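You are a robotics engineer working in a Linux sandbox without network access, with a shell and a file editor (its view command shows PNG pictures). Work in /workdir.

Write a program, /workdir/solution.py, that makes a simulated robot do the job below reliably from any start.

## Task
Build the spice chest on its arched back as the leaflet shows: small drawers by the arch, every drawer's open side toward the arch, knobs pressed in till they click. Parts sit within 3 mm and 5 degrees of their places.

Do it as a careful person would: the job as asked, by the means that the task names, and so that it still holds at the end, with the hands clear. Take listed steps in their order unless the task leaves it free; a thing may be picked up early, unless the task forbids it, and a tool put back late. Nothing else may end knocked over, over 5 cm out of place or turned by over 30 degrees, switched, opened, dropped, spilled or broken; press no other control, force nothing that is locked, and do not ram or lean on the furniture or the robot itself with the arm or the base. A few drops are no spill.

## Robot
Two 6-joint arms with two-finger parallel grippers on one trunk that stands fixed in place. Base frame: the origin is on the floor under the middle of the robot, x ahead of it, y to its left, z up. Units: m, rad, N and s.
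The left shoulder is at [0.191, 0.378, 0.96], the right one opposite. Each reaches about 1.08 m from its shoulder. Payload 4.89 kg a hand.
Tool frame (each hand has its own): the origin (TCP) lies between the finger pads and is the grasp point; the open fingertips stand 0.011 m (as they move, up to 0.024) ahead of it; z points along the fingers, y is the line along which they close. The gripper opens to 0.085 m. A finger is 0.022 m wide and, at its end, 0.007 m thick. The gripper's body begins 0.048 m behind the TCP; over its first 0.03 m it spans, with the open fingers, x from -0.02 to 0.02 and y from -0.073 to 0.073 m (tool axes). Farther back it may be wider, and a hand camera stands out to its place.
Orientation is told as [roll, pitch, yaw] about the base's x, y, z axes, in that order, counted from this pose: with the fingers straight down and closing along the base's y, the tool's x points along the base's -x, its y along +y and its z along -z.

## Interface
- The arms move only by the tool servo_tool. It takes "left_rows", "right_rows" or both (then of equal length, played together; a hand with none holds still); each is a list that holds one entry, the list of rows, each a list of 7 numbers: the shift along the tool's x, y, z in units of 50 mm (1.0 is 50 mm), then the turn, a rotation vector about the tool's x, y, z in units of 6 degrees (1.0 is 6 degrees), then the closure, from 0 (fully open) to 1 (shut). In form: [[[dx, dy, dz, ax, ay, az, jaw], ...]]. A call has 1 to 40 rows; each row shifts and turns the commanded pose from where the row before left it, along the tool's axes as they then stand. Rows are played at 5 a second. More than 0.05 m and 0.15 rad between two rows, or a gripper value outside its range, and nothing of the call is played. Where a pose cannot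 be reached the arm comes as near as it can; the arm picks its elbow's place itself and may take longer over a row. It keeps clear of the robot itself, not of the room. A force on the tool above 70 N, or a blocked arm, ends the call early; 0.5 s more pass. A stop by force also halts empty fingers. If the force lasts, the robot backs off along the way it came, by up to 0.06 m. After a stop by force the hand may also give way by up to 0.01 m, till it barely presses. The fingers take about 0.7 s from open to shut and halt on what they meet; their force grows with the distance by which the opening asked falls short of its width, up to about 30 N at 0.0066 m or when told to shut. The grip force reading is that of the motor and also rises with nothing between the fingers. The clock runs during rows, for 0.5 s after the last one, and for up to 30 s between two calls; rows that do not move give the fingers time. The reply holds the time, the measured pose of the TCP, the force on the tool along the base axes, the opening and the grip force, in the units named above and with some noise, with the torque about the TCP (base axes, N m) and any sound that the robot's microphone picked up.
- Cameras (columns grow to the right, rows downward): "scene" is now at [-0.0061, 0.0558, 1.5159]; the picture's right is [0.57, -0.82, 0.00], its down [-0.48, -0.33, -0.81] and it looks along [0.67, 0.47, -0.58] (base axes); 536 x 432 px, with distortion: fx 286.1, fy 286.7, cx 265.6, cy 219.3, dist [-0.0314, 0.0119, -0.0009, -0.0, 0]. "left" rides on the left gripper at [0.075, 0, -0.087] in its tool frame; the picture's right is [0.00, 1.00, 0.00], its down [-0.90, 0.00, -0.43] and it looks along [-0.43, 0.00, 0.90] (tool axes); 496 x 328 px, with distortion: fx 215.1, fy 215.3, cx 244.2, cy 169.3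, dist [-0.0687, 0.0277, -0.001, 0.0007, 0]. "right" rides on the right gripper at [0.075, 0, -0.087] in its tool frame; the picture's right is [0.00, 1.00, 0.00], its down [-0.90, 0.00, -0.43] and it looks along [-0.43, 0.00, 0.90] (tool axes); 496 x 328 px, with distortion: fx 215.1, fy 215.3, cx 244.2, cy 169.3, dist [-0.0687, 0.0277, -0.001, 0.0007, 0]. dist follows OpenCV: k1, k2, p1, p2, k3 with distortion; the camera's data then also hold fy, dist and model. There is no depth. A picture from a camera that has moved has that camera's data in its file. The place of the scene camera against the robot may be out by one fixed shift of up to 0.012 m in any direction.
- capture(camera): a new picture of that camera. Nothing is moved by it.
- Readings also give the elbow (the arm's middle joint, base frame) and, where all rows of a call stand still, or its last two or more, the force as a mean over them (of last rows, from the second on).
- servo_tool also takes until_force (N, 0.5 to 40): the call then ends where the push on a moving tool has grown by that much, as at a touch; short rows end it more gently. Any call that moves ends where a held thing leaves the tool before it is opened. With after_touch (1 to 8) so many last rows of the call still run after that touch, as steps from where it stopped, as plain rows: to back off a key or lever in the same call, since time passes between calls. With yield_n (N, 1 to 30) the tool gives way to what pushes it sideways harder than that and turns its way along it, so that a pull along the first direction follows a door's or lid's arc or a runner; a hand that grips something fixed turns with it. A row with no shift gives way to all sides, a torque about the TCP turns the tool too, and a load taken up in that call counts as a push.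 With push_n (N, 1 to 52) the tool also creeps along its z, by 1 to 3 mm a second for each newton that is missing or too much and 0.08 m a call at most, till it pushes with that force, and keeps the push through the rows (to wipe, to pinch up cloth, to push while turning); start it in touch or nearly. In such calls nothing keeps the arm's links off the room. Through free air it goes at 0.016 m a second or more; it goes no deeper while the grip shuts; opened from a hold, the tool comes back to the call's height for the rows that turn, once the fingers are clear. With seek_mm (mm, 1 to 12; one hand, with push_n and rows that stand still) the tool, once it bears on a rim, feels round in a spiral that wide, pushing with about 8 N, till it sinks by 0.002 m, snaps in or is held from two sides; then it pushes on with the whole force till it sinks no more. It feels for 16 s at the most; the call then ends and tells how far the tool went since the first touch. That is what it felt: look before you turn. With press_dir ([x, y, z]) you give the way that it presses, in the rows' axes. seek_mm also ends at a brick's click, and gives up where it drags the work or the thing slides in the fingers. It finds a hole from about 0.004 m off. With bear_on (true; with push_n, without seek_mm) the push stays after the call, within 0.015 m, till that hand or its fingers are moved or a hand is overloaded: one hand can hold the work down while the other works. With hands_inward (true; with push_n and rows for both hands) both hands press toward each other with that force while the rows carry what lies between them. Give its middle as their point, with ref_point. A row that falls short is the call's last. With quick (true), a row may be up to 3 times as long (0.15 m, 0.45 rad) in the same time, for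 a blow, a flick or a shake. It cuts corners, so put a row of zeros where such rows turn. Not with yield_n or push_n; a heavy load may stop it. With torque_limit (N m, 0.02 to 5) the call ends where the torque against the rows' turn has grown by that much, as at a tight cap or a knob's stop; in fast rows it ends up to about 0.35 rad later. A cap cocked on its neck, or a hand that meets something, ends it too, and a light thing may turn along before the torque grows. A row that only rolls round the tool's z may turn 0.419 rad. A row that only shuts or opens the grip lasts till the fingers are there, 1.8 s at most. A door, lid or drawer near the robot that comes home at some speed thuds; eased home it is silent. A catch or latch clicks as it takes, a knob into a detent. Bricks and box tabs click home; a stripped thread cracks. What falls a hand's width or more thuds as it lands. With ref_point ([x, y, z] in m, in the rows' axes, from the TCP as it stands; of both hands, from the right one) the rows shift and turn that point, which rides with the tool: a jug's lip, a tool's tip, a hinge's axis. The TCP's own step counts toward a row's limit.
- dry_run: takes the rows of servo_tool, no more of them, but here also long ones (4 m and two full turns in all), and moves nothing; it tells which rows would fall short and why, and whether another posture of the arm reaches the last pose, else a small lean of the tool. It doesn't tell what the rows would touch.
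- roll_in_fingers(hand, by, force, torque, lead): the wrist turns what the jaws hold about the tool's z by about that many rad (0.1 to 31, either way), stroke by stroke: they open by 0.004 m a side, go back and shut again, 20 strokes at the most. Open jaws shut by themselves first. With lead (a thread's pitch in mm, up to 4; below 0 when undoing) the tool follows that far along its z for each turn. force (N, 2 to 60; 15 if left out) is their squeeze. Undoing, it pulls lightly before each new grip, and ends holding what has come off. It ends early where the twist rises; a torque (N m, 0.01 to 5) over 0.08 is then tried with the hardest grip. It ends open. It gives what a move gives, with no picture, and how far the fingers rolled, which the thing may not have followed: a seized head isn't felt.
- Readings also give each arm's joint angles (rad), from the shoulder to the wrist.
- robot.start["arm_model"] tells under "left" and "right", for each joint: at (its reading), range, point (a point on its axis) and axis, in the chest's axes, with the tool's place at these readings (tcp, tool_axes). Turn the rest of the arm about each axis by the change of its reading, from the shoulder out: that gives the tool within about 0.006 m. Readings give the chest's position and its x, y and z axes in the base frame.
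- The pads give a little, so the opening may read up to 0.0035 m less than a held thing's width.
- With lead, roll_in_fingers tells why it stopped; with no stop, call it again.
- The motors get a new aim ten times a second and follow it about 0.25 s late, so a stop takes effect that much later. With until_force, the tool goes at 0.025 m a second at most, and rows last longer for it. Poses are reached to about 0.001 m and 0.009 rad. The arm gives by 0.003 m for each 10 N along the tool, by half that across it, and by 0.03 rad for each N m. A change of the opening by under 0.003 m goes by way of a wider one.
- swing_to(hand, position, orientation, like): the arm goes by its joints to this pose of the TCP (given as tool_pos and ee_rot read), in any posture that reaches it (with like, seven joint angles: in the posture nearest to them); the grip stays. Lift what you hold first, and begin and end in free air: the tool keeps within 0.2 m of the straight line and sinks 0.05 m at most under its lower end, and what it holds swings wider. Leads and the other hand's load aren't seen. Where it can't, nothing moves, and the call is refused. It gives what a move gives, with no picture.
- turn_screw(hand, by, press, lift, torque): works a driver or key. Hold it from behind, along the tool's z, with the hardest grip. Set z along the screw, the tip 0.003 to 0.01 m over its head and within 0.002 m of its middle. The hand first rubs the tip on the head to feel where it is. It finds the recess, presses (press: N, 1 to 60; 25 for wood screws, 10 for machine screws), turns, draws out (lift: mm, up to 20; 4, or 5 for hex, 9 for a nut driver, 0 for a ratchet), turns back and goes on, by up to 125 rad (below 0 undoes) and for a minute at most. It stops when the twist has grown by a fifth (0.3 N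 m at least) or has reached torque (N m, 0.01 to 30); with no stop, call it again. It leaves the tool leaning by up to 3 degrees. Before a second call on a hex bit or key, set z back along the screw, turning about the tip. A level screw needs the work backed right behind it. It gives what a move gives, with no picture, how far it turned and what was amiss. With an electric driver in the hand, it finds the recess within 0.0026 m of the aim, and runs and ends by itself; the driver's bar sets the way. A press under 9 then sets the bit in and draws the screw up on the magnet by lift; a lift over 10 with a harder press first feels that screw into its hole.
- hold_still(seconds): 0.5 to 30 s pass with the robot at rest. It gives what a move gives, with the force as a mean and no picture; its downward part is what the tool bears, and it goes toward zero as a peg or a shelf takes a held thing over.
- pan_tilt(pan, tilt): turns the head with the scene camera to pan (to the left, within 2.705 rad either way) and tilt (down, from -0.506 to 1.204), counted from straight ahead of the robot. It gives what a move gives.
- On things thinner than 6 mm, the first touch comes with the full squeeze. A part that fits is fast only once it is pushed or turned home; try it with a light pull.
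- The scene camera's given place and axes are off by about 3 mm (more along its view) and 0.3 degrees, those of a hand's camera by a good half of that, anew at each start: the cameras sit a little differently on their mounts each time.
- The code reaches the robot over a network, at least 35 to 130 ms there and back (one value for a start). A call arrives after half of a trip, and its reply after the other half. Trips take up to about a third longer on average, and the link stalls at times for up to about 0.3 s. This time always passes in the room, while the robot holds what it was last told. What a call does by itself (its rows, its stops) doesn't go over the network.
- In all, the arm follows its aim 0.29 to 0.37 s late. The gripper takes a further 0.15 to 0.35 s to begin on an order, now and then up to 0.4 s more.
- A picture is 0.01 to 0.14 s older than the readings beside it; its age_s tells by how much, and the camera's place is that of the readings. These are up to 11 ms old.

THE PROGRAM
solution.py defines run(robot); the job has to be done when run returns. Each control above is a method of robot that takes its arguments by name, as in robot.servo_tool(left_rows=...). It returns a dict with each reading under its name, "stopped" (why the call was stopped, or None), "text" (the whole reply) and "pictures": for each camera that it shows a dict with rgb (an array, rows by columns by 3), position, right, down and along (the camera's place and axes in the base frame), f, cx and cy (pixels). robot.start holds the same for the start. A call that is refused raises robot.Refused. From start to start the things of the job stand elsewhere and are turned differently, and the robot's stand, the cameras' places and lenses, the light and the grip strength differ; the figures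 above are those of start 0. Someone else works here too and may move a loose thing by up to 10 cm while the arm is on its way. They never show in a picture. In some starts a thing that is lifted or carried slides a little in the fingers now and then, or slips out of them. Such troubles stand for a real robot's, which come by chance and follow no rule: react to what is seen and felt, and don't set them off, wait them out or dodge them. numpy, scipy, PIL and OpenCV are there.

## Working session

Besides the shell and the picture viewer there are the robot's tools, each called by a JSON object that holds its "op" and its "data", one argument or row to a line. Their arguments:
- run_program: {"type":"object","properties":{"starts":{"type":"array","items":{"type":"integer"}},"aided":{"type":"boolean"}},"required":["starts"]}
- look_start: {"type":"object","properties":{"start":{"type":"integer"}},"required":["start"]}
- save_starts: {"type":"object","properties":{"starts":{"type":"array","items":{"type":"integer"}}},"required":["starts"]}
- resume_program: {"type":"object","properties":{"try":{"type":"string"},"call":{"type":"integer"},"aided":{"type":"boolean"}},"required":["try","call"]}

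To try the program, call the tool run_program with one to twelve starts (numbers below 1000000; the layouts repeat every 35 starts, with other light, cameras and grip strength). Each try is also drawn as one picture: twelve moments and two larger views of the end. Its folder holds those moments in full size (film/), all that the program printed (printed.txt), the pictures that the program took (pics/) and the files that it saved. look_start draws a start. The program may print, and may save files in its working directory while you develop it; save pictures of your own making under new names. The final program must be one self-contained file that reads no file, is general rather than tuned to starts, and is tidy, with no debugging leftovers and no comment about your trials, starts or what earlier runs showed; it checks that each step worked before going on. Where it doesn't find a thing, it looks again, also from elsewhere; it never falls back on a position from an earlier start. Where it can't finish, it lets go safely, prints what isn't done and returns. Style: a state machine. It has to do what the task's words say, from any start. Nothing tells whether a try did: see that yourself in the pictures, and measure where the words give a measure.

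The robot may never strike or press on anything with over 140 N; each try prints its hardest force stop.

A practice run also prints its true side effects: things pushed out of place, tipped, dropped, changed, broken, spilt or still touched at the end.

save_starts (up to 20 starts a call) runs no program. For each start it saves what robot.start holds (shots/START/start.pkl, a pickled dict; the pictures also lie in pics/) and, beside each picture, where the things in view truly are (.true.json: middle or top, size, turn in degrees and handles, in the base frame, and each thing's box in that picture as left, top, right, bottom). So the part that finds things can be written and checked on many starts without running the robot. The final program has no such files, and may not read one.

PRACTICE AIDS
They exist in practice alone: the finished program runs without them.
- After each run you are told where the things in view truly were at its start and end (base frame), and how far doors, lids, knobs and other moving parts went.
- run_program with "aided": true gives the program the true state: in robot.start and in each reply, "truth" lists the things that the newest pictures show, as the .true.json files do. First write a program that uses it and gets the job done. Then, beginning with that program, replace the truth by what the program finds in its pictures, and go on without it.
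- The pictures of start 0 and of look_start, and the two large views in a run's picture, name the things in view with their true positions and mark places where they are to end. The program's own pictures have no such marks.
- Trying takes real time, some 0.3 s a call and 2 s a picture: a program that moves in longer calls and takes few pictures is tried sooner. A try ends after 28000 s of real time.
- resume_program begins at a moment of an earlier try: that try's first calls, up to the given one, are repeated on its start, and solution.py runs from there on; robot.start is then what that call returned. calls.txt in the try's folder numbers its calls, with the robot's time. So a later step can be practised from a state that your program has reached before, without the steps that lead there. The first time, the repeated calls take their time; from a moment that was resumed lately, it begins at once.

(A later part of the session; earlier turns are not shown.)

View /workdir/v/a.png

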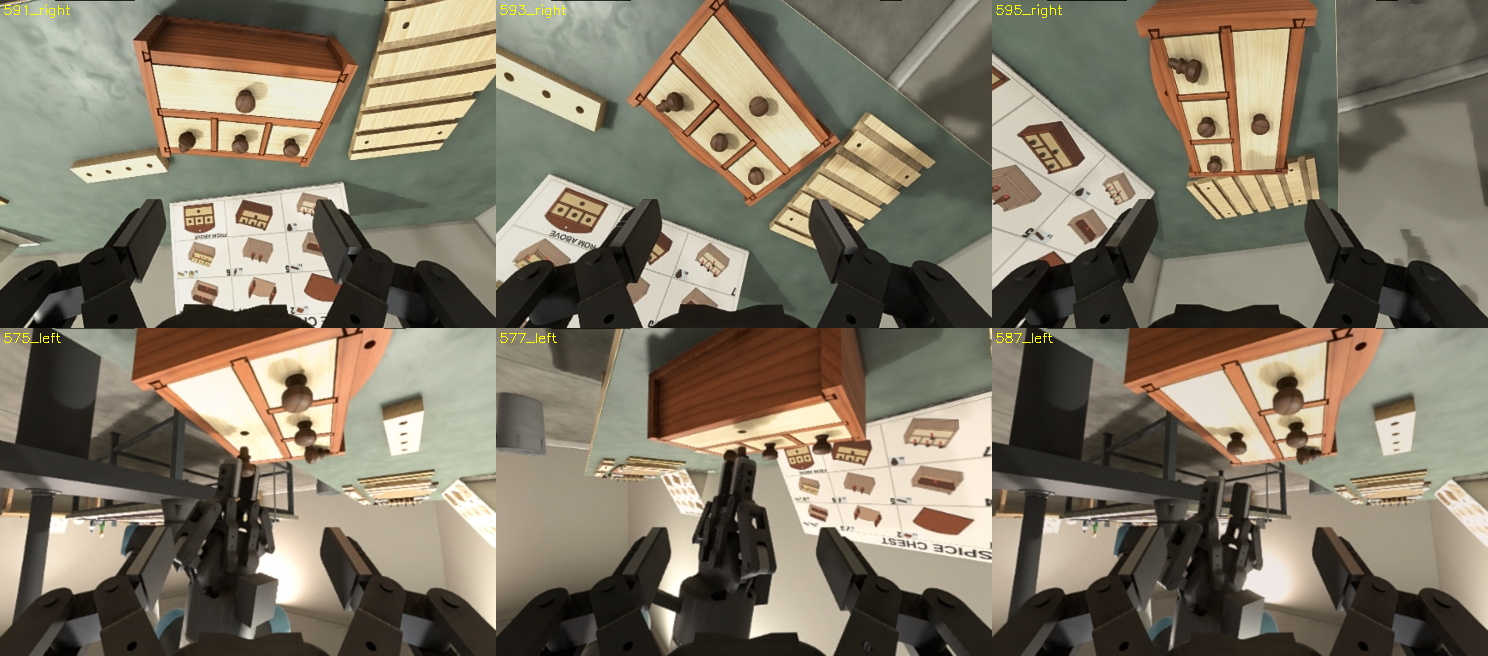

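```bash
cd /workdir && cat dev/src/80_grasps.py
```

```text
# --------------------------------------------------------------------------------------
# Choosing grasps, free spots and the place of work.
# --------------------------------------------------------------------------------------

SLACK = 18 * MM  # by which the fingers open wider than a part, where there is room
# T: the tool's pose in the part's frame; play: by how much the width may differ
Hold = namedtuple("Hold", "T width depth cost play slack", defaults=[SLACK])
Grip = namedtuple("Grip", "part arm hold")
Push = namedtuple("Push", "part arm start shift")
STAND_OFF = 0.04  # from where a hand takes a last look at a part
# What the fingers take up beside the outer boards, in the chest's frame.
FINGER_ROOM = [(pose(UP * DEPTH), np.array(half)) for half in ((0.133, 0.04, 0.03), (0.04, 0.095, 0.03))]


def holds_about(pad, approach, closing, width, depth, tilts, cost=0.0, play=2 * MM):
    """Holds with the pads' middles at `pad` and the hand leaning about the line of closing."""
    holds = []
    for tilt, sign in itertools.product({*tilts, *(-t for t in tilts)}, (1, -1)):
        z = turn(closing * tilt) @ approach
        T = pose(pad + z * (depth / 2 - fingertip(width)), axes(z, sign * closing))
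        holds.append(Hold(T, width, depth, cost + abs(tilt), play))
    return holds


@functools.lru_cache(maxsize=None)
def building_holds(shape):
    """Holds from above, with which the part can go into its place."""
    if shape is KNOB:
        holds = [hold for a in np.arange(16) * np.pi / 16
                 for depth, tilts in ((14 * MM, (0, 0.19, 0.38, 0.57)), (9 * MM, (0.8, 0.95, 1.1)))
                 for hold in holds_about(UP * KNOB_HEAD, -UP, direction(a), 20.5 * MM, depth, tilts)]
        return holds + [hold._replace(T=hold.T @ pose(X * aside * MM), cost=hold.cost + 0.6)
                        for hold in holds if hold.cost < 0.4 for aside in (5.5, -5.5)]
    depth = 12 * MM if shape in DRAWERS else 28 * MM
    pad = UP * (DEPTH - depth) / 2
    return [hold for closing in ((Y, X) if shape is SMALL else (Y,))
            for hold in holds_about(pad, -UP, closing, 2 * shape.half @ closing, depth, np.arange(5) * 0.14)]


@functools.lru_cache(maxsize=None)
def any_holds(shape):
    """Holds from all sides, for a part that cannot be taken from above."""
    holds = list(building_holds(shape))
    if shape is KNOB:
        ways = ((LYING_KNOB, 7 * MM, (0, 0.12)), (LYING_KNOB, 10 * MM, (0.2, 0.4)),
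                (UPTURNED_KNOB, 21 * MM, (0.7, 0.9)))
        for a, (rest, height, tilts) in itertools.product(np.arange(8) * np.pi / 8, ways):
            width = 15 * MM if rest is UPTURNED_KNOB else (20 + 10 * np.sin(a)) * MM
            pad = np.array([0, -7 * MM * np.cos(a) ** 4 * (rest is LYING_KNOB), height])
            for shift in (0, 6 * MM, -6 * MM):
                holds += [hold._replace(T=inv(rest) @ hold.T @ pose(X * shift)) for hold in holds_about(
                    pad, -UP, direction(a), width, 8 * MM, tilts, 30 * width + 100 * abs(shift), 8 * MM)]
        return holds
    for (closing, axis, along), sign in itertools.product(itertools.permutations(np.eye(3)), (1, -1)):
        width, through, span = 2 * shape.half @ closing, 2 * shape.half @ axis, max(0, shape.half @ along - 12 * MM)
        if width < OPEN - 0.01:
            shifts = np.linspace(-span, span, 1 + 2 * int(np.ceil(span / 0.03)))
            depths = {min(through - 2 * MM, 18 * MM), min(through - 4 * MM, 10 * MM), min(through / 2, 10 * MM)}
            for depth, shift in itertools.product(depths, shifts):
                pad = along * shift - sign * axis * (through - depth) / 2
                cost = 0.5 + 3 * abs(shift) - 20 * depth
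                holds += holds_about(pad, sign * axis, closing, width, depth, (0, 0.3, 0.6), cost)
    return holds + [hold._replace(slack=7 * MM, cost=hold.cost + 0.7) for hold in holds]


def opening(hold):
    return min(OPEN, hold.width + hold.slack)


def backed_off(T, by):
    return T @ pose((0, 0, -by))


def release_height(shape, offset, width):
    """How far above home a part is let go: the fingers cannot follow a drawer into the chest."""
    if shape not in DRAWERS:
        return 0.0
    return DEPTH / 2 + 2 * MM - local(offset, corners(hand_boxes(round(width, 3))))[:, 2].min()


def usable(bench, grip, T, rise=0.025):
    """Whether the hand can come and go with this grip on the part at T, and lift it by `rise`."""
    part, arm, hold = grip
    tool = T @ hold.T
    poses = [tool, backed_off(tool, hold.depth + 8 * MM), shifted(tool, UP * rise)]
    if not all(arm.reaches(at, 0.006) for at in poses):
        return False
    obstacles = bench.obstacles(arm, [part])
    return all(clearance(arm.boxes(at, width), obstacles, 0.01) > 1.2 * MM
               for at, width in zip([tool] + poses, (hold.width, opening(hold), opening(hold), hold.width)))


def awkwardness(bench, arm, tool):
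    """Grows with a stretched arm, a wound-up wrist, and a hand that juts toward the far side."""
    spare, spin, _ = arm.posture(tool)
    outward = tool[:3, :3].T @ bench.frame[:3, 0]
    return 4 * max(0, 0.03 - spare) + 0.3 * max(0, abs(spin) - 2.5) + 0.03 * (outward[0] + abs(outward[1]))


def grips(bench, part, holds, attempt=0, shift=0):
    """The grips with which the part can be taken as it lies, the easiest first; later attempts vary the order."""
    def cost(grip):
        effort = grip.hold.cost + awkwardness(bench, grip.arm, T @ grip.hold.T)
        return effort + 0.6 * norm(grip.arm.base - part.p) + 0.1 * max(0, attempt - 1) * chance.random()

    T, chance = shifted(part.T, shift), np.random.default_rng(attempt)
    downward = [hold for hold in holds if (T @ hold.T)[2, 2] < -0.1]
    options = [Grip(part, arm, hold) for arm in bench.rig.arms for hold in downward]
    return (grip for grip in sorted(options, key=cost) if usable(bench, grip, T))


def best_goal(bench, grip, goals, height=0.0, rise=0.025):
    """The easiest of the goals over which the part can be let go at this height, or None."""
    goals = sorted(goals, key=lambda T: awkwardness(bench, grip.arm, T @ grip.hold.T))
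    return next((T for T in goals if usable(bench, grip, shifted(T, UP * height), rise)), None)


def goal_in_chest(bench, grip, place):
    """The pose in which the part can be put into its place with this grip, or None."""
    part, _, hold = grip
    height = release_height(part.shape, inv(hold.T), hold.width) + MM
    if abs(hold.T[0, 3]) > 0.03 or hold.T[2, 2] > -0.3 or hold.play > 3 * MM or height > 0.04:
        return None
    return best_goal(bench, grip, place_poses(bench.back.T, place), height, place.entry + 0.016 - height)


def goal_on_table(bench, grip, spots):
    """The pose in which the part can be left on the first of these spots that will do, or None."""
    heights = (0, 8 * MM) if grip.part.shape is KNOB else (0,)
    goals = (best_goal(bench, grip, poses, height) for poses in spots for height in heights)
    return next((goal for goal in goals if goal is not None), None)


def swept(hold):
    """The room that a hand takes up as it comes to this hold, in the part's frame."""
    wide = opening(hold._replace(slack=SLACK))
    stages = ((0, hold.width), (0, wide), (hold.depth + STAND_OFF, wide))
    return [box for by, width in stages for box in moved_boxes(backed_off(hold.T, by), hand_boxes(round(width, 3)))]


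def meeting_poses(bench, left, right):
    """Poses over the table for a part that the left and the right hand hold in these ways."""
    left, right = (backed_off(hold.T, 0.25)[:3, 3] for hold in (left, right))
    between = axes(-UP, Y) @ axes(1e-6 - left - right, left - right).T
    for height, x, pitch, roll, yaw in itertools.product(
            (0.17, 0.25), (-0.08, -0.14), (-0.5, 0, -1, -1.5), (0, 0.5, -0.5), (0, 0.5, -0.5)):
        yield bench.frame @ pose((x, 0, height), turn(UP * yaw) @ turn(X * roll) @ turn(Y * pitch) @ between)


def meeting(bench, grip, onward):
    """A pose in which the part can pass from the one grip to the other, or None."""
    part, giver, hold = grip
    if clearance(swept(hold), swept(onward.hold), 0.01) < 6 * MM:
        return None
    for T in meeting_poses(bench, *((hold, onward.hold) if giver is bench.rig.left else (onward.hold, hold))):
        if all(arm.reaches(backed_off(T @ own.T, by), 0.02) for _, arm, own in (grip, onward) for by in (0, 0.07)):
            a, b = (arm.boxes(T @ own.T, opening(own)) for _, arm, own in (grip, onward))
            if min(clearance(a[-LINKS:], b), clearance(a, b[-LINKS:]),
                   clearance(a + b + Part(part.shape, T).boxes, bench.obstacles(giver, [part]))) > 2 * ROOM:
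                return T
    return None


def handover(bench, grip, place, and_back=False):
    """Where to hold the part up and the other hand's grip on it, or None.

    That hand can take the part to its place, or else give it back in a grip that allows this.
    """
    part, giver, _ = grip
    if part.shape is KNOB:
        return None

    def choices(arm, holds):
        return [Grip(part, arm, hold) for hold in sorted(holds(part.shape), key=lambda hold: hold.cost)[:200]]

    finals = [final for final in choices(giver if and_back else giver.other, building_holds)
              if goal_in_chest(bench, final, place) is not None]
    for onward in choices(giver.other, any_holds) if finals and and_back else finals:
        T = meeting(bench, grip, onward)
        if T is not None and (not and_back or any(meeting(bench, onward, final) is not None for final in finals)):
            return T, onward
    return None


def fingertips_over(bench, arm, point):
    """A free pose with the closed fingertips a little above the point, or None."""
    for lean, spin in itertools.product((0, 0.2, 0.4), (0, 0.8, -0.8, 1.6)):
        R = turn(UP * arm.bearing(point)) @ turn(-Y * lean) @ turn(UP * spin) @ FINGERS_DOWN
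        over = shifted(backed_off(pose(point, R), fingertip(0)), UP * 0.015)
        if arm.reaches(over) and clearance(arm.boxes(shifted(over, -UP * 0.008), 0), bench.obstacles(arm)) > 0:
            return over
    return None


def slides_freely(bench, part, shift):
    """Whether the part stays on the table and runs into nothing as it is shifted."""
    stages = [Part(part.shape, shifted(part.T, shift * t)).boxes[0] for t in (1, 0.75, 0.5, 0.25)]
    return bench.on_table([part.p + shift], 0.015) and all(
        clearance(stages, [box]) > min(0, clearance(part.boxes, [box])) - 3 * MM
        for box in bench.surroundings() + bench.others(part))


def pushes_at(bench, part, points, outward, shift):
    """Pushes with the closed fingertips at one of these points, on the side of the part that faces outward."""
    leans = [np.zeros(3)] + [lean * direction(heading(shift) + k * QUARTER) for lean in (0.3, 0.6) for k in range(4)]
    for point, lean, spin, arm in itertools.product(points, leans, np.arange(4) * QUARTER, bench.rig.arms):
        R = turn(lean) @ turn(UP * (heading(shift) + spin)) @ FINGERS_DOWN
        T = backed_off(pose(point, R), fingertip(0) - 2 * MM)
        while clearance(moved_boxes(T, hand_boxes(0)), part.boxes) < 2 * MM:
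            T = shifted(T, 1.5 * MM * outward)
        stages = [shifted(T, shift * t + UP * lift) for t, lift in ((0, 0), (1, 0), (0.5, 0), (0, 0.03), (1, 0.03))]
        if all(arm.reaches(at) and clearance(arm.boxes(at, 0), bench.obstacles(arm, [part])) > MM for at in stages):
            yield Push(part, arm, shifted(T, -UP * 7 * MM * outward[2]), shift)


def pushes(bench, part, from_above):
    """Ways to slide a part along one of its edges to where it can be gripped, the shortest first."""
    R, half = part.T[:3, :3], part.shape.half
    for length, axis, sign in itertools.product((0.03, 0.05, 0.075, 0.1, 0.13), (0, 2), (1, -1)):
        way, across = sign * R[:, axis], R[:, 2 - axis] * np.sign(R[2, 2 - axis])
        level = direction(heading(way))
        if abs(way[2]) > 0.5 or not slides_freely(bench, part, length * level):
            continue
        middle, outward = (part.p, UP) if from_above else (part.p - way * half[axis], -level)
        asides = (0.03, 0.02) if from_above and across[2] > 0.5 else (0, 0.013, 0.024)
        push = next(pushes_at(bench, part, [middle + across * by for by in asides], outward, length * level), None)
        if push and all(any(grips(bench, part, any_holds(part.shape), shift=(length - short) * level))
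                        for short in (12 * MM, 3 * MM)):
            yield push


def free_spots(bench, part, avoid=()):
    """Spots of the table with room for the part and a hand, the handiest first, each as its resting poses."""
    taken = bench.others(part) + bench.rack + list(avoid)
    size = np.array([part.shape.half[1], part.shape.half[0], 0.1])
    arm, spots, chosen = bench.nearest_arm(part.p), [], []
    for x, y in itertools.product(np.arange(-0.12, 0.2, 0.02), np.arange(-0.6, 0.5, 0.02)):
        T = bench.frame @ pose((x, y, 0))
        if bench.on_table(corners([(T, size)]), 0.04 if part.shape is KNOB else -0.02):
            room = clearance([(T, size)], taken, 0.07)
            if room > 0.02:
                spots.append((abs(norm(T[:3, 3] - arm.base) - 0.7) + 0.2 * norm(T[:3, 3] - part.p) - 5 * room, T))
    for _, T in sorted(spots, key=lambda spot: spot[0]):
        if len(chosen) < 6 and all(norm(T[:3, 3] - other[:3, 3]) > 0.05 for other in chosen):
            chosen.append(T)
    return [resting_poses(part.shape, spot) for spot in chosen]


def resting_poses(shape, spot):
    """Ways to leave a part on a spot from which it is easy to take again."""
    if shape is KNOB:
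        rests = [STANDING_KNOB] + [flat_pose(0, 0, 0, yaw - QUARTER) @ LYING_KNOB for yaw in (0, 0.6, -0.6)]
        return [spun(spot @ rest, roll) for rest in rests for roll in np.arange(16) * np.pi / 8]
    yaws = np.arange(4) * QUARTER if shape is SMALL else (QUARTER, -QUARTER)
    return [spot @ flat_pose(0, 0, shape.half[2], yaw) for yaw in yaws]


def shortfall(bench, back_pose):
    """By how much the arms fall short of building at ease on a back that lies here."""
    worst = 0.0
    for place in LEAFLET:
        over = pose(apply(back_pose, (place.x, place.y, DEPTH + place.entry + 0.02)), FINGERS_DOWN)
        wanted = 0.025 if place.shape in BOARDS else -0.025
        for arm in {bench.nearest_arm(part.p) for part in bench.loose(place.shape)}:
            worst = max(worst, wanted - arm.posture(over)[0])
    return worst


def work_place(bench):
    """Where the back should lie to be within reach, the room needed for that, and the parts in the way."""
    back = bench.back
    fixed = bench.rack + boxes_of(bench.loose(*BOARDS, BLOCK))
    options = []
    for x, y in itertools.product(np.arange(-16, 4) * 0.015, np.arange(-10, 11) * 0.015):
        shift = bench.frame[:3, :3] @ (x, y, 0)
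        goal = shifted(back.T, shift)
        way = [Part(BACK, shifted(back.T, shift * t)).boxes[0] for t in (1, 0.75, 0.5, 0.25)]
        room = moved_boxes(goal, FINGER_ROOM)

        def hinders(boxes):
            return (clearance(way, boxes) < min(0.007, clearance(back.boxes, boxes) - MM)
                    or clearance(room, boxes) < (0.01 if shift.any() else 0.003))

        if not shift.any() or (bench.on_table(corners(way[:1]), -0.03) and not hinders(fixed)):
            in_the_way = [part for part in bench.loose(*DRAWERS, KNOB)
                          if clearance(way[:1], part.boxes) < (0.02 if shift.any() else 0.012) or hinders(part.boxes)]
            cramped = max(0, 0.035 - clearance(way[:1], fixed)) + hinders(fixed)
            cost = 20 * (shortfall(bench, goal) + cramped) + 0.4 * len(in_the_way) + norm(shift)
            options.append((cost + 0.2 * shift.any(), goal, way + room, in_the_way))
    return min(options, key=lambda option: option[0])[1:]
```

```bash
cd /workdir && ls runs/029_start79/pics/*.png | xargs -n1 basename | sed 's/.png//;s/_right/r/;s/_left/l/' | tr '\n' ' ' | head -c 420; echo; sed -n 48,90p runs/029_start79/calls.txt | tr '\n' ';'; cat runs/029_start79/pics/003_left.json; ls runs/029_start79/film
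```

```text
000l 000r 000_scene 001_scene 003l 005r 008l 010l 014l 016l 020r 023r 025r 028r 032l 034l 036l 039r 041r 043r 046r 057r 060r 062r 065r 067r 069r 072r 083l 094r 097r 099l 103l 104r 109l 110r 113l 122r 124r 126l 130l 131r 137l 138r 140l 151r 153r 155l 159l 160r 166l 167r 169l 179r 181r 184l 189l 190r 195l 196r 202l 203r 205l 216r 219r 221l 226l 227r 235l 236r 241l 242r 244l 254r 256r 258l 266l 267r 269l 280r 282r 285l 
48 87.4 s servo_tool;49 87.5 s capture;50 89.6 s servo_tool;51 89.6 s capture;52 94.3 s servo_tool;53 94.3 s capture;54 96.4 s servo_tool;55 96.5 s capture;56 98.6 s servo_tool;57 98.6 s capture;58 103.8 s servo_tool;59 103.8 s capture;60 105.1 s servo_tool;61 106.6 s servo_tool;62 107.4 s servo_tool;63 109.7 s servo_tool;64 112.0 s servo_tool;65 113.9 s servo_tool;66 115.5 s servo_tool;67 119.8 s servo_tool;68 119.8 s capture;69 121.1 s servo_tool;70 123.4 s servo_tool;71 125.1 s servo_tool;72 126.5 s servo_tool;73 129.6 s servo_tool;74 134.5 s servo_tool;75 136.2 s servo_tool;76 140.1 s servo_tool;77 140.1 s capture;78 143.2 s servo_tool;79 143.3 s capture;80 146.4 s servo_tool;81 146.4 s capture;82 148.1 s servo_tool;83 150.9 s servo_tool;84 151.0 s capture;85 151.0 s capture;86 152.4 s servo_tool;87 154.2 s servo_tool;88 155.8 s servo_tool;89 157.7 s servo_tool;90 157.8 s capture;{"position": [0.5905, 0.1493, 1.0821], "right": [0.4497, 0.8932, 0.0], "down": [0.607, -0.3057, 0.7336], "along": [0.6552, -0.3299, -0.6796], "f": 215.1, "cx": 244.2, "cy": 169.3, "fy": 215.3, "dist": [-0.0687, 0.0277, -0.001, 0.0007, 0], "model": "radial", "age_s": 0.029}00_0s.png
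01_33s.png
02_104s.png
03_151s.png
04_217s.png
05_350s.png
06_486s.png
07_751s.png
08_880s.png
09_1036s.png
10_1279s.png
11_1488s.png
```

```bash
cd /workdir && sed -n 36,48p runs/029_start79/calls.txt | tr '\n' ';'; P=runs/029_start79/pics; python3 dev/mont.py v/a.png 1 3 1 $P/041_right.png $P/046_right.png $P/057_right.png $P/060_right.png $P/062_right.png $P/065_right.png $P/067_right.png $P/069_right.png $P/072_right.png; cat dev/src/65_strays.py dev/src/50_fitting.py
```

```text
36 62.6 s capture;37 69.8 s servo_tool;38 69.9 s capture;39 71.2 s servo_tool;40 72.7 s servo_tool;41 75.0 s servo_tool;42 76.4 s servo_tool;43 79.5 s servo_tool;44 81.1 s servo_tool;45 83.0 s servo_tool;46 85.3 s servo_tool;47 85.3 s capture;48 87.4 s servo_tool;# --------------------------------------------------------------------------------------
# Guessing the pose of a box-like part that lies anyhow, from its straight edges.
# --------------------------------------------------------------------------------------

BOX_EDGES = np.array([pair for pair in itertools.combinations(range(8), 2) if pair[0] ^ pair[1] in (1, 2, 4)])
SLANTS = 12


def spaced(ends, count):
    """Points spread evenly between pairs of ends."""
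    t = (np.arange(count)[:, None] + 0.5) / count
    return ends[..., :1, :] * (1 - t) + ends[..., 1:, :] * t


def slant(ends):
    run = ends[..., 1, :] - ends[..., 0, :]
    return np.arctan2(run[..., 1], run[..., 0]) * SLANTS / np.pi


class Sketch:
    """The straight edges of one material in a picture that no known part accounts for."""

    def __init__(self, view, material, known):
        self.view, wood = view, view.maps[material]
        ends = [np.zeros((0, 2, 2))]
        for image in (16 * np.sqrt(view.rgb[..., 0]), 16 * np.sqrt(view.rgb[..., 2]), 120 * wood):
            large = cv2.resize(image.astype(np.uint8), None, fx=2, fy=2, interpolation=cv2.INTER_CUBIC)
            lines = cv2.createLineSegmentDetector(cv2.LSD_REFINE_STD, 0.6, 0.6, 1.0).detect(large)[0]
            if lines is not None:
                ends.append(lines.reshape(-1, 2, 2) / 2 - 0.25)
        ends = np.vstack(ends)
        unexplained = view.free * cv2.dilate(wood, np.ones((5, 5)))
        for part in known:
            for u, v in visible_edges(part, view, boxes_of(known, part))[1]:
                cv2.circle(unexplained, (round(u), round(v)), 2, 0, -1)
        self.ends = ends[(norm(ends[:, 1] - ends[:, 0]) > 9) & (sample(unexplained, spaced(ends, 9)).mean(1) > 0.4)]
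        drawn = np.ones((SLANTS,) + wood.shape, np.uint8)
        for (a, b), k in zip(self.ends.round().astype(int).tolist(), np.floor(slant(self.ends)).astype(int)):
            cv2.line(drawn[k % SLANTS], a, b, 0)
            cv2.line(drawn[(k + 1) % SLANTS], a, b, 0)
        self.distance = np.minimum([cv2.distanceTransform(layer, cv2.DIST_L2, 3) for layer in drawn], 99)

    def bears_out(self, ends, blur):
        """The share of each line, given by its ends' pixels, that runs along an edge of the sketch."""
        u, v = np.moveaxis(np.clip(spaced(ends, 5).round().astype(int), 0, self.view.size - 1), -1, 0)
        layer = slant(ends).round().astype(int)[..., None] % SLANTS
        return np.exp(-0.5 * (self.distance[layer, v, u] / blur) ** 2).mean(-1)


def lines_in_space(sketches, centre, radius, floor, count):
    """The ends of the straight edges on which the sketches agree best."""
    lines = [np.zeros((0, 2, 3))]
    for a, b in itertools.permutations([sketch for sketch in sketches if len(sketch.ends)], 2):
        rays, others = a.view.rays(a.ends), b.view.rays(b.ends)
        normals = np.cross(others[:, 0], others[:, 1])
        depths = normals @ (b.view.eye - a.view.eye) / (rays @ normals.T + 1e-12)
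        ends = (a.view.eye + depths.transpose(2, 0, 1)[..., None] * rays).reshape(-1, 2, 3)
        within = (norm(ends[..., :2] - centre[:2]) < radius) & (np.abs(ends[..., 2] - floor - 0.095) < 0.1)
        ends = ends[within.all(1) & (np.abs(norm(ends[:, 1] - ends[:, 0]) - 0.11) < 0.095)]
        lines.append(ends[b.bears_out(b.view.project(ends), 1.2) > 0.5])
    lines = np.vstack(lines)
    agreed = sum(sketch.bears_out(sketch.view.project(lines), 1.2) ** 2 for sketch in sketches)
    lines, best = lines[np.argsort(-agreed - 8 * np.minimum(norm(lines[:, 1] - lines[:, 0]), 0.06))], []
    while len(lines) and len(best) < count:
        a, b = lines[0]
        best.append((a, b))
        lines = lines[norm(np.cross(lines - a, unit(b - a))).max(1) > 3 * MM]
    return best


def boxes_along(a, b, half):
    """Poses of a box with these half sizes that has one of its edges along the line from a to b."""
    way, length = unit(b - a), norm(b - a)
    rolls = Rotation.from_rotvec(np.outer(np.arange(60) * np.pi / 30, way)).as_matrix() @ axes(way, UP + 1e-3)
    for k, side, end in itertools.product(range(3), (1, -1), (1, 0, -1)):
        own = np.roll(half, -k - 1)
        if own[2] > max(0.02, length / 2 - 4 * MM):
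            poses = np.tile(np.eye(4), (len(rolls), 1, 1))
            poses[:, :3, :3] = np.roll(rolls, k + 1, 2)
            poses[:, :3, 3] = (a + b) / 2 + rolls @ (own[0], side * own[1], end * (own[2] - length / 2))
            yield from poses


def match_box(shape, views, centre, radius, floor, count, known):
    """The likeliest poses of a part that may lie or lean in any way."""
    sketches = [Sketch(view, shape.material, known) for view in views]
    lines = lines_in_space(sketches, centre, radius, floor, 30)
    poses = np.reshape([T for a, b in lines for T in boxes_along(a, b, shape.half)], (-1, 4, 4))
    poses = poses[poses[:, 2, 3] - np.abs(poses[:, 2, :3]) @ shape.half > floor - 6 * MM]
    points = poses[:, None, :3, 3] + (SIGNS * shape.half) @ poses[:, :3, :3].transpose(0, 2, 1)
    faces = SIGNS[BOX_EDGES].mean(1)
    score = np.zeros(len(poses))
    for sketch in sketches:
        uv = sketch.view.project(points)
        eye = np.einsum("nk,nka->na", sketch.view.eye - poses[:, :3, 3], poses[:, :3, :3])
        weight = (faces * eye[:, None] > shape.half).any(2) * np.sqrt((faces == 0) @ shape.half)
        wood = sample(sketch.view.maps[shape.material], 0.65 * uv + 0.35 * uv.mean(1, keepdims=True)).mean(1)
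        score += wood * (weight * sketch.bears_out(uv[:, BOX_EDGES], 2.5)).sum(1) / (weight.sum(1) + 1e-9)
    best = []
    for T in poses[np.argsort(-score)[:400]]:
        alike = any(norm(D[:3, 3]) < 0.012 and np.abs(D.diagonal()).min() > 0.97 for D in (inv(T) @ B for B in best))
        if len(best) < count and not alike and clearance([(T, shape.half)], boxes_of(known)) > -8 * MM:
            best.append(T)
    return best


# --------------------------------------------------------------------------------------
# Fitting the parts' edges to pictures.
# --------------------------------------------------------------------------------------

EDGE_NOISE = 1.0  # pixels
VIEW_SPREAD = np.diag(np.repeat([0.3 * MM, 0.001], 3))
MOUNT_SPREAD = np.diag(np.repeat([3 * MM, 0.005], 3))


def visible_edges(part, view, blockers):
    """The part's edge samples that show clearly: points, pixels, normals, inward signs."""
    edges = part.shape.edges_from(local(part.T, view.eye)) @ part.T[:3, :3].T
    points = edges[:, 0] + part.p
    uv = view.project(points)
    facing = np.einsum("nfk,nk->nf", edges[:, (2, 4)], unit(view.eye - points)) > 0
    faint = facing.all(1) & ((edges[:, 2] * edges[:, 4]).sum(1) > 0.8)
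    keep = facing.any(1) & ~faint & (uv > 6).all(1) & (uv < view.size - 7).all(1)
    edges, points, uv, facing = edges[keep], points[keep], uv[keep], facing[keep]
    if not len(points):
        return points, uv, uv, np.zeros(0)
    along = view.project(points + MM * edges[:, 1]) - uv
    normal = unit(along)[:, ::-1] * (1, -1)
    across = view.project(points[:, None] + edges[:, (3, 5)]) - uv[:, None]
    breadth = np.einsum("nfk,nk->nf", across, normal) * facing
    sliver = ((np.abs(breadth) > 0.3) & (np.abs(breadth) < 2.2)).any(1)
    widest = breadth[np.arange(len(uv)), np.abs(breadth).argmax(1)]
    end_on = np.abs((edges[:, 1] * unit(view.eye - points)).sum(1)) > 0.95
    blockers = list(blockers) + part.boxes * (part.shape is not KNOB)
    keep = ~sliver & ~end_on & (sample(view.free, uv) > 0.99) & ~hidden(view.eye, points, blockers)
    return points[keep], uv[keep], normal[keep], np.sign(widest[keep])


def find_edges(view, material, uv, normal, inward, reach):
    """How far along each normal the picture's edge lies, and how clear it is (0 to 1)."""
    steps = np.arange(-reach - 2, reach + 2.1, 0.5)
    line = uv[:, None] + steps[:, None] * normal[:, None]
    aside = 0.6 * normal[:, None, ::-1] * (1, -1)
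    profile = sum(sample(view.linear, line + s * aside, cv2.INTER_CUBIC) for s in (-1, 1)) / 2
    slope = norm(profile[:, 2:] - profile[:, :-2])
    level = np.maximum(profile, 0) + 0.004
    contrast = norm((level[:, 6:] - level[:, :-6]) / (level[:, 6:] + level[:, :-6]))
    before, here, after = slope[:, 1:-3], slope[:, 2:-2], slope[:, 3:-1]
    behind = line[:, 3:-3] + 2 * (inward[:, None] * normal)[:, None]
    wood = sample(view.maps[material], behind)
    clear = ramp(contrast, 0.07, 0.35) * (0.25 + 0.75 * wood) * ((here >= before) & (here > after))
    best = np.arange(len(uv)), (clear * np.exp(-0.5 * (steps[3:-3] / reach) ** 2)).argmax(1)
    bend = np.minimum(before[best] - 2 * here[best] + after[best], -1e-9)
    return steps[3:-3][best[1]] + np.clip(0.25 * (before[best] - after[best]) / bend, -0.5, 0.5), clear[best]


def small_motion(v):
    return pose(v[:3], turn(v[3:]))


def fit(loose, views, fixed=(), blockers=(), reaches=(5, 3, 1.5, 1.5), calibrate=()):
    """Moves parts till their edges lie on those in the pictures.

    `loose` maps each part to how far it may be off. `fixed` parts steady the pictures and
    their carriers. The cameras of the arms in `calibrate` are refitted as well.
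    """
    parts = list(loose) + list(fixed)
    spreads = {**loose, **dict.fromkeys(views, VIEW_SPREAD), **dict.fromkeys(calibrate, MOUNT_SPREAD)}
    column = {thing: np.arange(6 * i, 6 * i + 6) for i, thing in enumerate(spreads)}
    total = np.zeros(6 * len(spreads))
    for reach in reaches:
        terms = []
        for view, part in itertools.product(views, parts):
            points, uv, normal, inward = visible_edges(part, view, [*blockers, *boxes_of(parts, part)])
            if len(points) < 4:
                continue
            q = local(view.T, points)
            pull = np.einsum("nak,nk->na", view.pixels(q[:, None] + 1e-5 * np.eye(3)) - uv[:, None], normal) / 1e-5
            slopes = dict.fromkeys((view, view.arm), -np.hstack([pull, np.cross(q, pull)]))
            pull = pull @ view.T[:3, :3].T
            for body in loose.keys() & {part, part.carrier}:
                slopes[body] = np.hstack([pull, np.cross(points - body.p, pull)])
            things = [thing for thing in slopes if thing in column]
            terms.append((np.concatenate([column[thing] for thing in things]),
                          np.hstack([slopes[thing] @ spreads[thing] for thing in things]),
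                          *find_edges(view, part.shape.material, uv, normal, inward, reach)))
        change = np.zeros(len(total))
        for scale in (1, 0.5, 0.3, 0.25):
            H, b = np.eye(len(total)), -total
            for own, J, offset, clear in terms:
                weight = clear / (1 + ((J @ change[own] - offset) / (scale * reach)) ** 2) ** 2 / EDGE_NOISE ** 2
                H[np.ix_(own, own)] += (J.T * weight) @ J
                b[own] += J.T @ (weight * offset)
            change = np.linalg.solve(H, b)
        for part in loose:
            total[column[part]] += change[column[part]]
            part.T = pose(part.p) @ small_motion(loose[part] @ change[column[part]]) @ pose(-part.p) @ part.T
        for arm in calibrate:
            total[column[arm]] += change[column[arm]]
            arm.mount = arm.mount @ small_motion(MOUNT_SPREAD @ change[column[arm]])


class Support(namedtuple("Support", "share count")):
    """The share of a part's visible edge samples that the pictures bear out, and their number."""

    @property
    def score(self):
        return (self.share - 0.45) * self.count


def support(part, views, blockers=()):
    hits = []
    for view in views:
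        points, uv, normal, inward = visible_edges(part, view, blockers)
        if len(points):
            offset, clear = find_edges(view, part.shape.material, uv, normal, inward, 1.5)
            hits += list(ramp(clear, 0, 0.5) * ramp(-np.abs(offset), -1.5, -0.5))
    return Support(float(sum(hits) / (len(hits) + 3)), len(hits))


def on_bench(shift=0.02, lift=1.5 * MM, tilt=0.004):
    """How far a part that stands on something level may be off."""
    return np.diag([shift, shift, lift, tilt, tilt, 10 * shift])


def anyhow():
    """How far a part that lies or leans in any way may be off."""
    return on_bench(0.02, 0.02, 0.2)


def in_hand(arm):
    """How far a part between two flat pads may be off."""
    R = arm.T[:3, :3]
    return block_diag(R, R) @ np.diag([3 * MM, 0.4 * MM, 3 * MM, 0.01, 0.05, 0.008])
```

View /workdir/v/a.png

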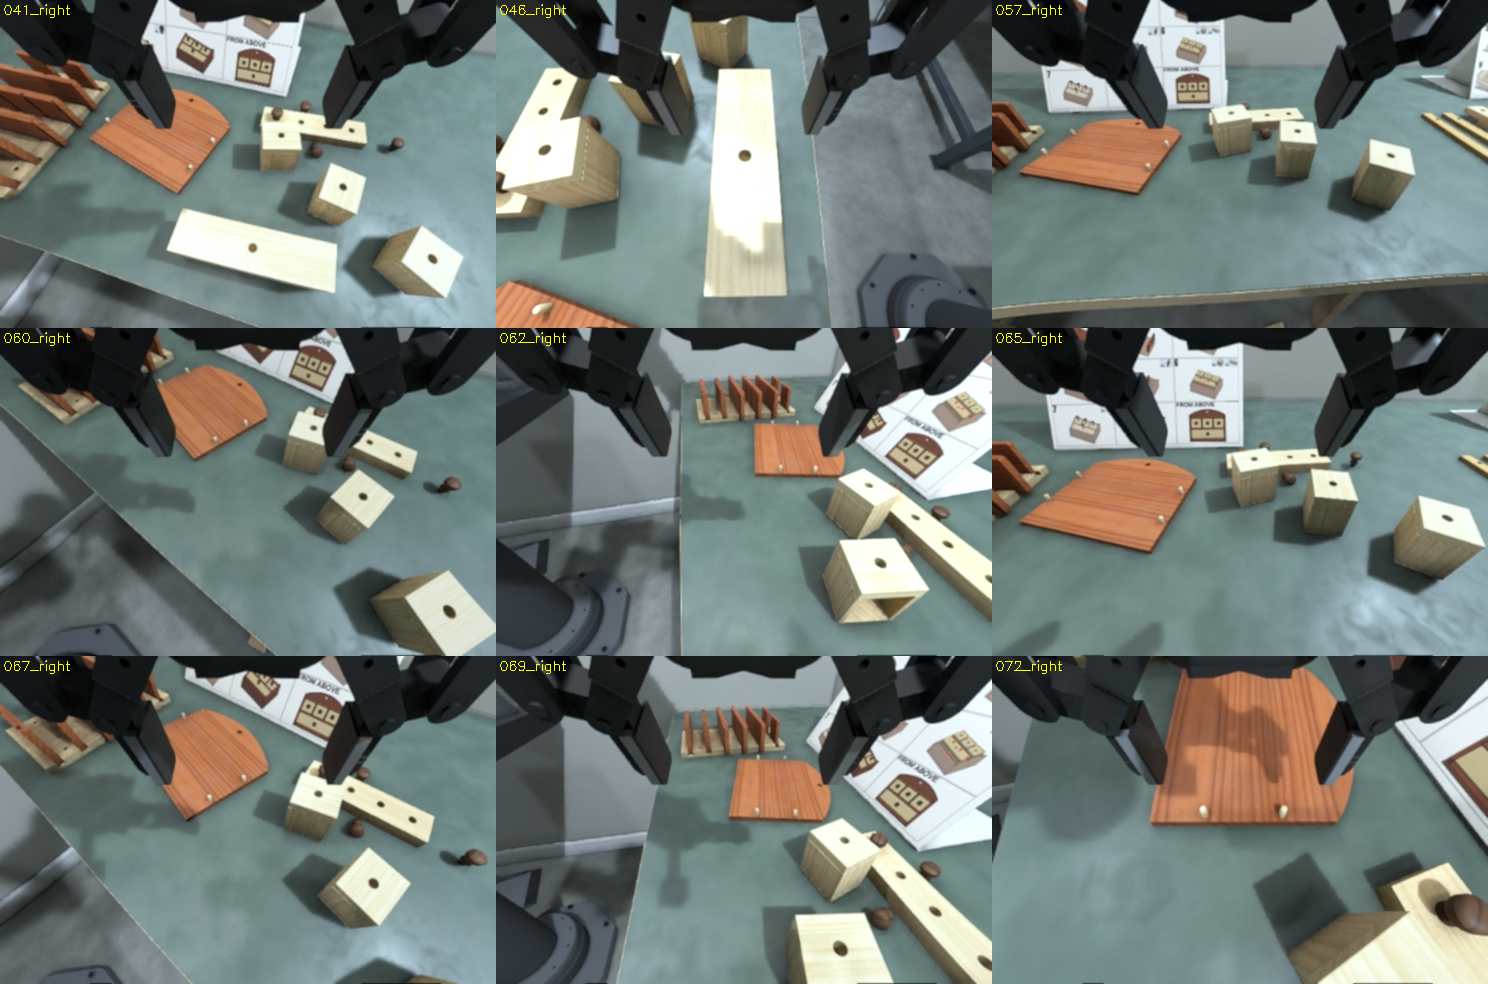

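```bash
cd /workdir && cat dev/mock.py dev/whole.py dev/full.py; sed -n 1,60p dev/drops.py; head -c 1500 dev/phys.py; ls -d runs/02[2-8]* | tr '\n' ' '
```

```text
"""kinematic mock: runs the state machine from saved benches with perfect perception"""
exec(open('/workdir/dev/off.py').read())
import traceback,builtins
class Mock:
    class Refused(Exception): pass
    def __init__(s,start): s.start=start; s.r=dict(start); s.n=0
    def servo_tool(s,until_force=None,**k):
        s.n+=1; r=dict(s.r); r['stopped']=None; r['heard']='snap'
        for arm in s.job.rig.arms:
            rows=k.get(arm.name+'_rows')
            if not rows: continue
            T=arm.T
            for row in rows[0]:
                assert norm(np.array(row[:3]))<=1.0001 and norm(np.array(row[3:6]))*ROW_TURN<=.15,row
                T=T@pose(np.array(row[:3])*ROW_SHIFT,turn(np.array(row[3:6])*ROW_TURN))
            g=s.job.held if s.job.held and s.job.held.arm is arm else s.job.grip
            if until_force and s.job.held and s.job.seat is not None and s.state=='slide_home':
                T=shifted(T,UP*max(0,s.job.home[2,3]-(T@g.part.offset)[2,3]))
            r[arm.name+'_tool_pos']=T[:3,3]; r[arm.name+'_ee_rot']=Rotation.from_matrix(T[:3,:3]@FINGERS_DOWN).as_euler('xyz')
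            r[arm.name+'_gripper_width']=g.hold.width if rows[0][-1][6]==1 and g and g.arm is arm else OPEN*(1-rows[0][-1][6])
        s.r=r; return r
Rig.view=lambda s,arm=None:None
Assembly.last_look=lambda s,v:None
Assembly.measure=lambda s,v:None
def orient(p,*a): p.evidence[0]=9999; return False
fit_chest=find_chest=lambda *a,**k:Support(1,100)
def stands_proud(b,part,place,v): part.offset=at_height(part.offset,place.z); return 0
def survey(s):
    for p in s.lost: p.T=s.goal; s.bench.parts.append(p)
    s.lost=[]; return s.choose
Assembly.survey=survey
def load(run,n):
    d=rundir(run); c=pickle.load(open(f'{d}/c{n:03d}.pkl','rb')); m=Mock({**pickle.load(open(d+'/first.pkl','rb')),**c['last']}); job=Assembly(m); m.job=job
    class V: pass
    V.d=c; job.bench=b=getbench(job.rig,V); job.within_reach=True
    for pl in LEAFLET:
        for p in b.built:
            if p.shape is pl.shape and norm(p.offset[:2,3]-(pl.x,pl.y))<.01: job.done[pl]=p; job.seated.add(p); p.offset=at_height(p.offset,pl.z)
    return job
def checks(run):
    """capture numbers just after each part was built"""
    L=open(rundir(run)+'/log.txt').read().split('\n')
    return [int(L[i+1].split()[0][1:]) for i,l in enumerate(L) if l.startswith('>> check')]
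def play(job,count=1):
    k=len(job.done); st=job.choose; seq=[]
    steps=0
    while len(job.done)<k+count and steps<40*count and st:
        steps+=1
        if os.environ.get('V'): builtins.print(st.__name__,job.place and job.place.shape.name,'%.0f'%time.process_time(),flush=True)
        job.rig.robot.state=st.__name__
        if st.__name__ in('hand_over','set_down','draw_near','nudge'): seq.append(st.__name__)
        try: st=st()
        except Trouble as t: seq.append(f'!{st.__name__}:{t}'); break
    return seq
RUNS=['018_start%d'%s for s in(1,2,5,15,17,19)]
"""whole.py N runs...: mock builds from the first choose of each run; N>0 moves the back at random N times"""
exec(open('/workdir/dev/mock.py').read())
def one(a):
    run,k=a; f=sorted(glob.glob(run+'/s*_choose.job'))[0]; m=Mock(pickle.load(open(run+'/first.pkl','rb'))); job=getjob(f,m); m.job=job; m.r.update(job.rig.readings); vars(job).setdefault('seated',set()); job.within_reach=False; job.bench.parts=[p for p in job.bench.parts if p.shape is not KNOB or local(job.bench.frame,p.p)[1]<0]
    b=job.bench; rng=np.random.default_rng(k); T0=b.back.T; t0=time.time()
    for _ in range(200*(k>0)):
        b.back.T=spun(shifted(T0,direction(rng.uniform(0,7))*rng.uniform(.03,.1)),rng.uniform(-.3,.3))
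        if clearance(b.back.boxes,b.others(b.back)+b.rack)>.005 and b.on_table(corners(b.back.boxes),-.04): break
        b.back.T=T0
    T0=b.back.T; n=11+len(b.loose(KNOB)); seq=play(job,n)
    return f"{run[5:]} {k} {'ok' if len(job.done)==n else 'FAIL %d'%len(job.done)} {((b.back.p-T0[:3,3])[:2]*1e3).round()} {seq} {time.time()-t0:.0f}s"
if __name__=='__main__':
    import multiprocessing as mp
    N=int(sys.argv[1])
    for r in mp.Pool(2).imap(one,[(r,k) for r in sys.argv[2:] if glob.glob(r+'/s*_choose.job') for k in (range(1,N+1) or [0])]): print(r,flush=True)
exec(open('/workdir/dev/mock.py').read())
for run in sys.argv[1:] or RUNS:
    t0=time.time(); cs=checks(run); job=load(run,cs[0]); seq=play(job,14)
    print(run,len(job.done),seq,'%.0fs'%(time.time()-t0),job.rig.robot.n)
"""drops.py runs...: resting poses of parts let fall along the mock's carry routes -> dev/drops/"""
exec(open('/workdir/dev/mock.py').read()); exec(open('/workdir/dev/phys.py').read())
class _P(pickle.Pickler):
    def persistent_id(s,o):
        if isinstance(o,Shape): return ('shape',o.name)
        if isinstance(o,Mock): return ('robot',)
        if isinstance(o,type) and globals().get(o.__name__) is o and o.__module__==__name__: return ('cls',o.__name__)
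REC=[]
_path=Arm.path
def path(s,*a,**k):
    r=_path(s,*a,**k); job=s.rig.robot.job
    if job.held and job.held.arm is s and s.rig.robot.state in('pick','carry'): REC.extend((a@job.held.part.offset,b@job.held.part.offset) for a,b in zip(r,r[1:]))
    return r
Arm.path=path
def one(run):
    f=sorted(glob.glob(run+'/s*_choose.job'))[0]; m=Mock(pickle.load(open(run+'/first.pkl','rb'))); job=getjob(f,m); m.job=job; m.r.update(job.rig.readings)
    st=job.choose; rng=np.random.default_rng(0); t0=time.time()
    while len(job.done)<11:
        m.state=name=st.__name__
        if name=='pick': REC.clear()
        try: st=st()
        except Trouble as t: return run,t
        if name=='carry':
            part=job.held.part; W=World(true_boxes(job.bench,part),part.shape,(REC[0][0][:3,3]+part.p)/2)
            idx=rng.integers(3,len(REC),6 if part.shape in BOARDS else 3); A=[REC[i][0] for i in idx]
            v=[(REC[i][1]-REC[i][0])[:3,3]*5*rng.uniform(.3,1) for i in idx]; w=[rotvec(REC[i][1]@inv(REC[i][0]))*5+rng.normal(size=3)*.5 for i in idx]
            job.drops=W.run(A,v,w); job.first=m.start
            with open(f'dev/drops/{run[5:]}_{len(job.done):02d}.job','wb') as f: _P(f).dump(job)
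    return run,time.time()-t0
if __name__=='__main__':
    import multiprocessing as mp
    os.makedirs('dev/drops',exist_ok=True)
    for r in mp.Pool(2).imap(one,sys.argv[1:]): print(r,flush=True)
"""my own rough rigid-body model (one moving box among fixed boxes), for offline tests of the planner"""
def true_boxes(b,part):
    bx=b.others(part)
    F=b.rack[0][0]
    bx.append((F@pose((0,0,-.004)),np.array([.1345,.075,.01])))
    xs=np.arange(6)*.045-.1125; w=[.007]*4+[.006,.005]
    e=[-.1345]+[v for x,h in zip(xs,w) for v in(x-h,x+h)]+[.1345]
    for a,c in zip(e[::2],e[1::2]): bx.append((F@pose(((a+c)/2,0,0)),np.array([(c-a)/2,.075,.016])))
    bx.append((F@pose((.11,0,-.05)),np.array([.3,1.5,.05])))
    return bx
def sdf(P,T,h):
    q=(P-T[...,:3,3]); q=np.einsum('...k,...ka->...a',q,T[...,:3,:3]); d=np.abs(q)-h; k=d.argmax(-1)
    return d.max(-1),k,np.sign(np.take_along_axis(q,k[...,None],-1)[...,0])
class World:
    def __init__(s,boxes,shape,centre):
        s.T=np.array([x[0] for x in boxes]); s.h=np.array([x[1] for x in boxes]); s.shape=shape; s.c=.002
        s.o=np.array([centre[0]-.35,centre[1]-.4,.72]); s.n=np.array([350,400,64]); s.g=np.full(s.n,-1,np.int8)
        for grow in(.0018,0):
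          for i,(T,h) in enumerate(boxes):
            C=corners([(T,h+.003)]); lo=np.clip(((C.min(0)-s.o)/s.c).astype(int),0,s.n-1); hi=np.clip(((C.max(0)-s.o)/s.c).astype(int)+1,0,s.n-1)
            sl=tuple(slice(a,b) for a,b in zip(lo,hi)); P=(np.moveaxis(np.mgrid[sl],0,-1)+.5)*s.c+s.o
            if P.size: s.g[sl][(np.abs(local(T,P))-h).max(-1)<grow]=i
        s.P=box_points([(np.eye(4),shape.half)],.007); a=2*shape.half; s.I=(a@a-a*a)/12
    def run(s,Ts,v,w,secs=runs/022_start0 runs/022_start18 runs/022_start20 runs/022_start21 runs/022_start22 runs/022_start23 runs/022_start24 runs/022_start26 runs/022_start6 runs/022_start7 runs/022_start8 runs/022_start9 runs/023_start27 runs/023_start28 runs/023_start30 runs/023_start31 runs/023_start32 runs/023_start33 runs/023_start34 runs/023_start38 runs/023_start42 runs/023_start45 runs/023_start47 runs/023_start55 runs/024_start32 runs/024_start36 runs/024_start37 runs/024_start38 runs/024_start39 runs/024_start40 runs/024_start48 runs/024_start50 runs/024_start52 runs/024_start54 runs/024_start60 runs/024_start64 runs/025_start35 runs/025_start41 runs/025_start43 runs/025_start44 runs/025_start46 runs/025_start49 runs/025_start51 runs/025_start53 runs/025_start56 runs/025_start57 runs/025_start58 runs/025_start59 runs/026_start61 runs/026_start62 runs/026_start63 runs/026_start65 runs/026_start66 runs/026_start67 runs/026_start68 runs/026_start69 runs/026_start70 runs/026_start71 runs/026_start72 runs/026_start73 runs/027_start61 runs/027_start62 runs/027_start66 runs/027_start67 runs/027_start70 runs/028_start62 
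```

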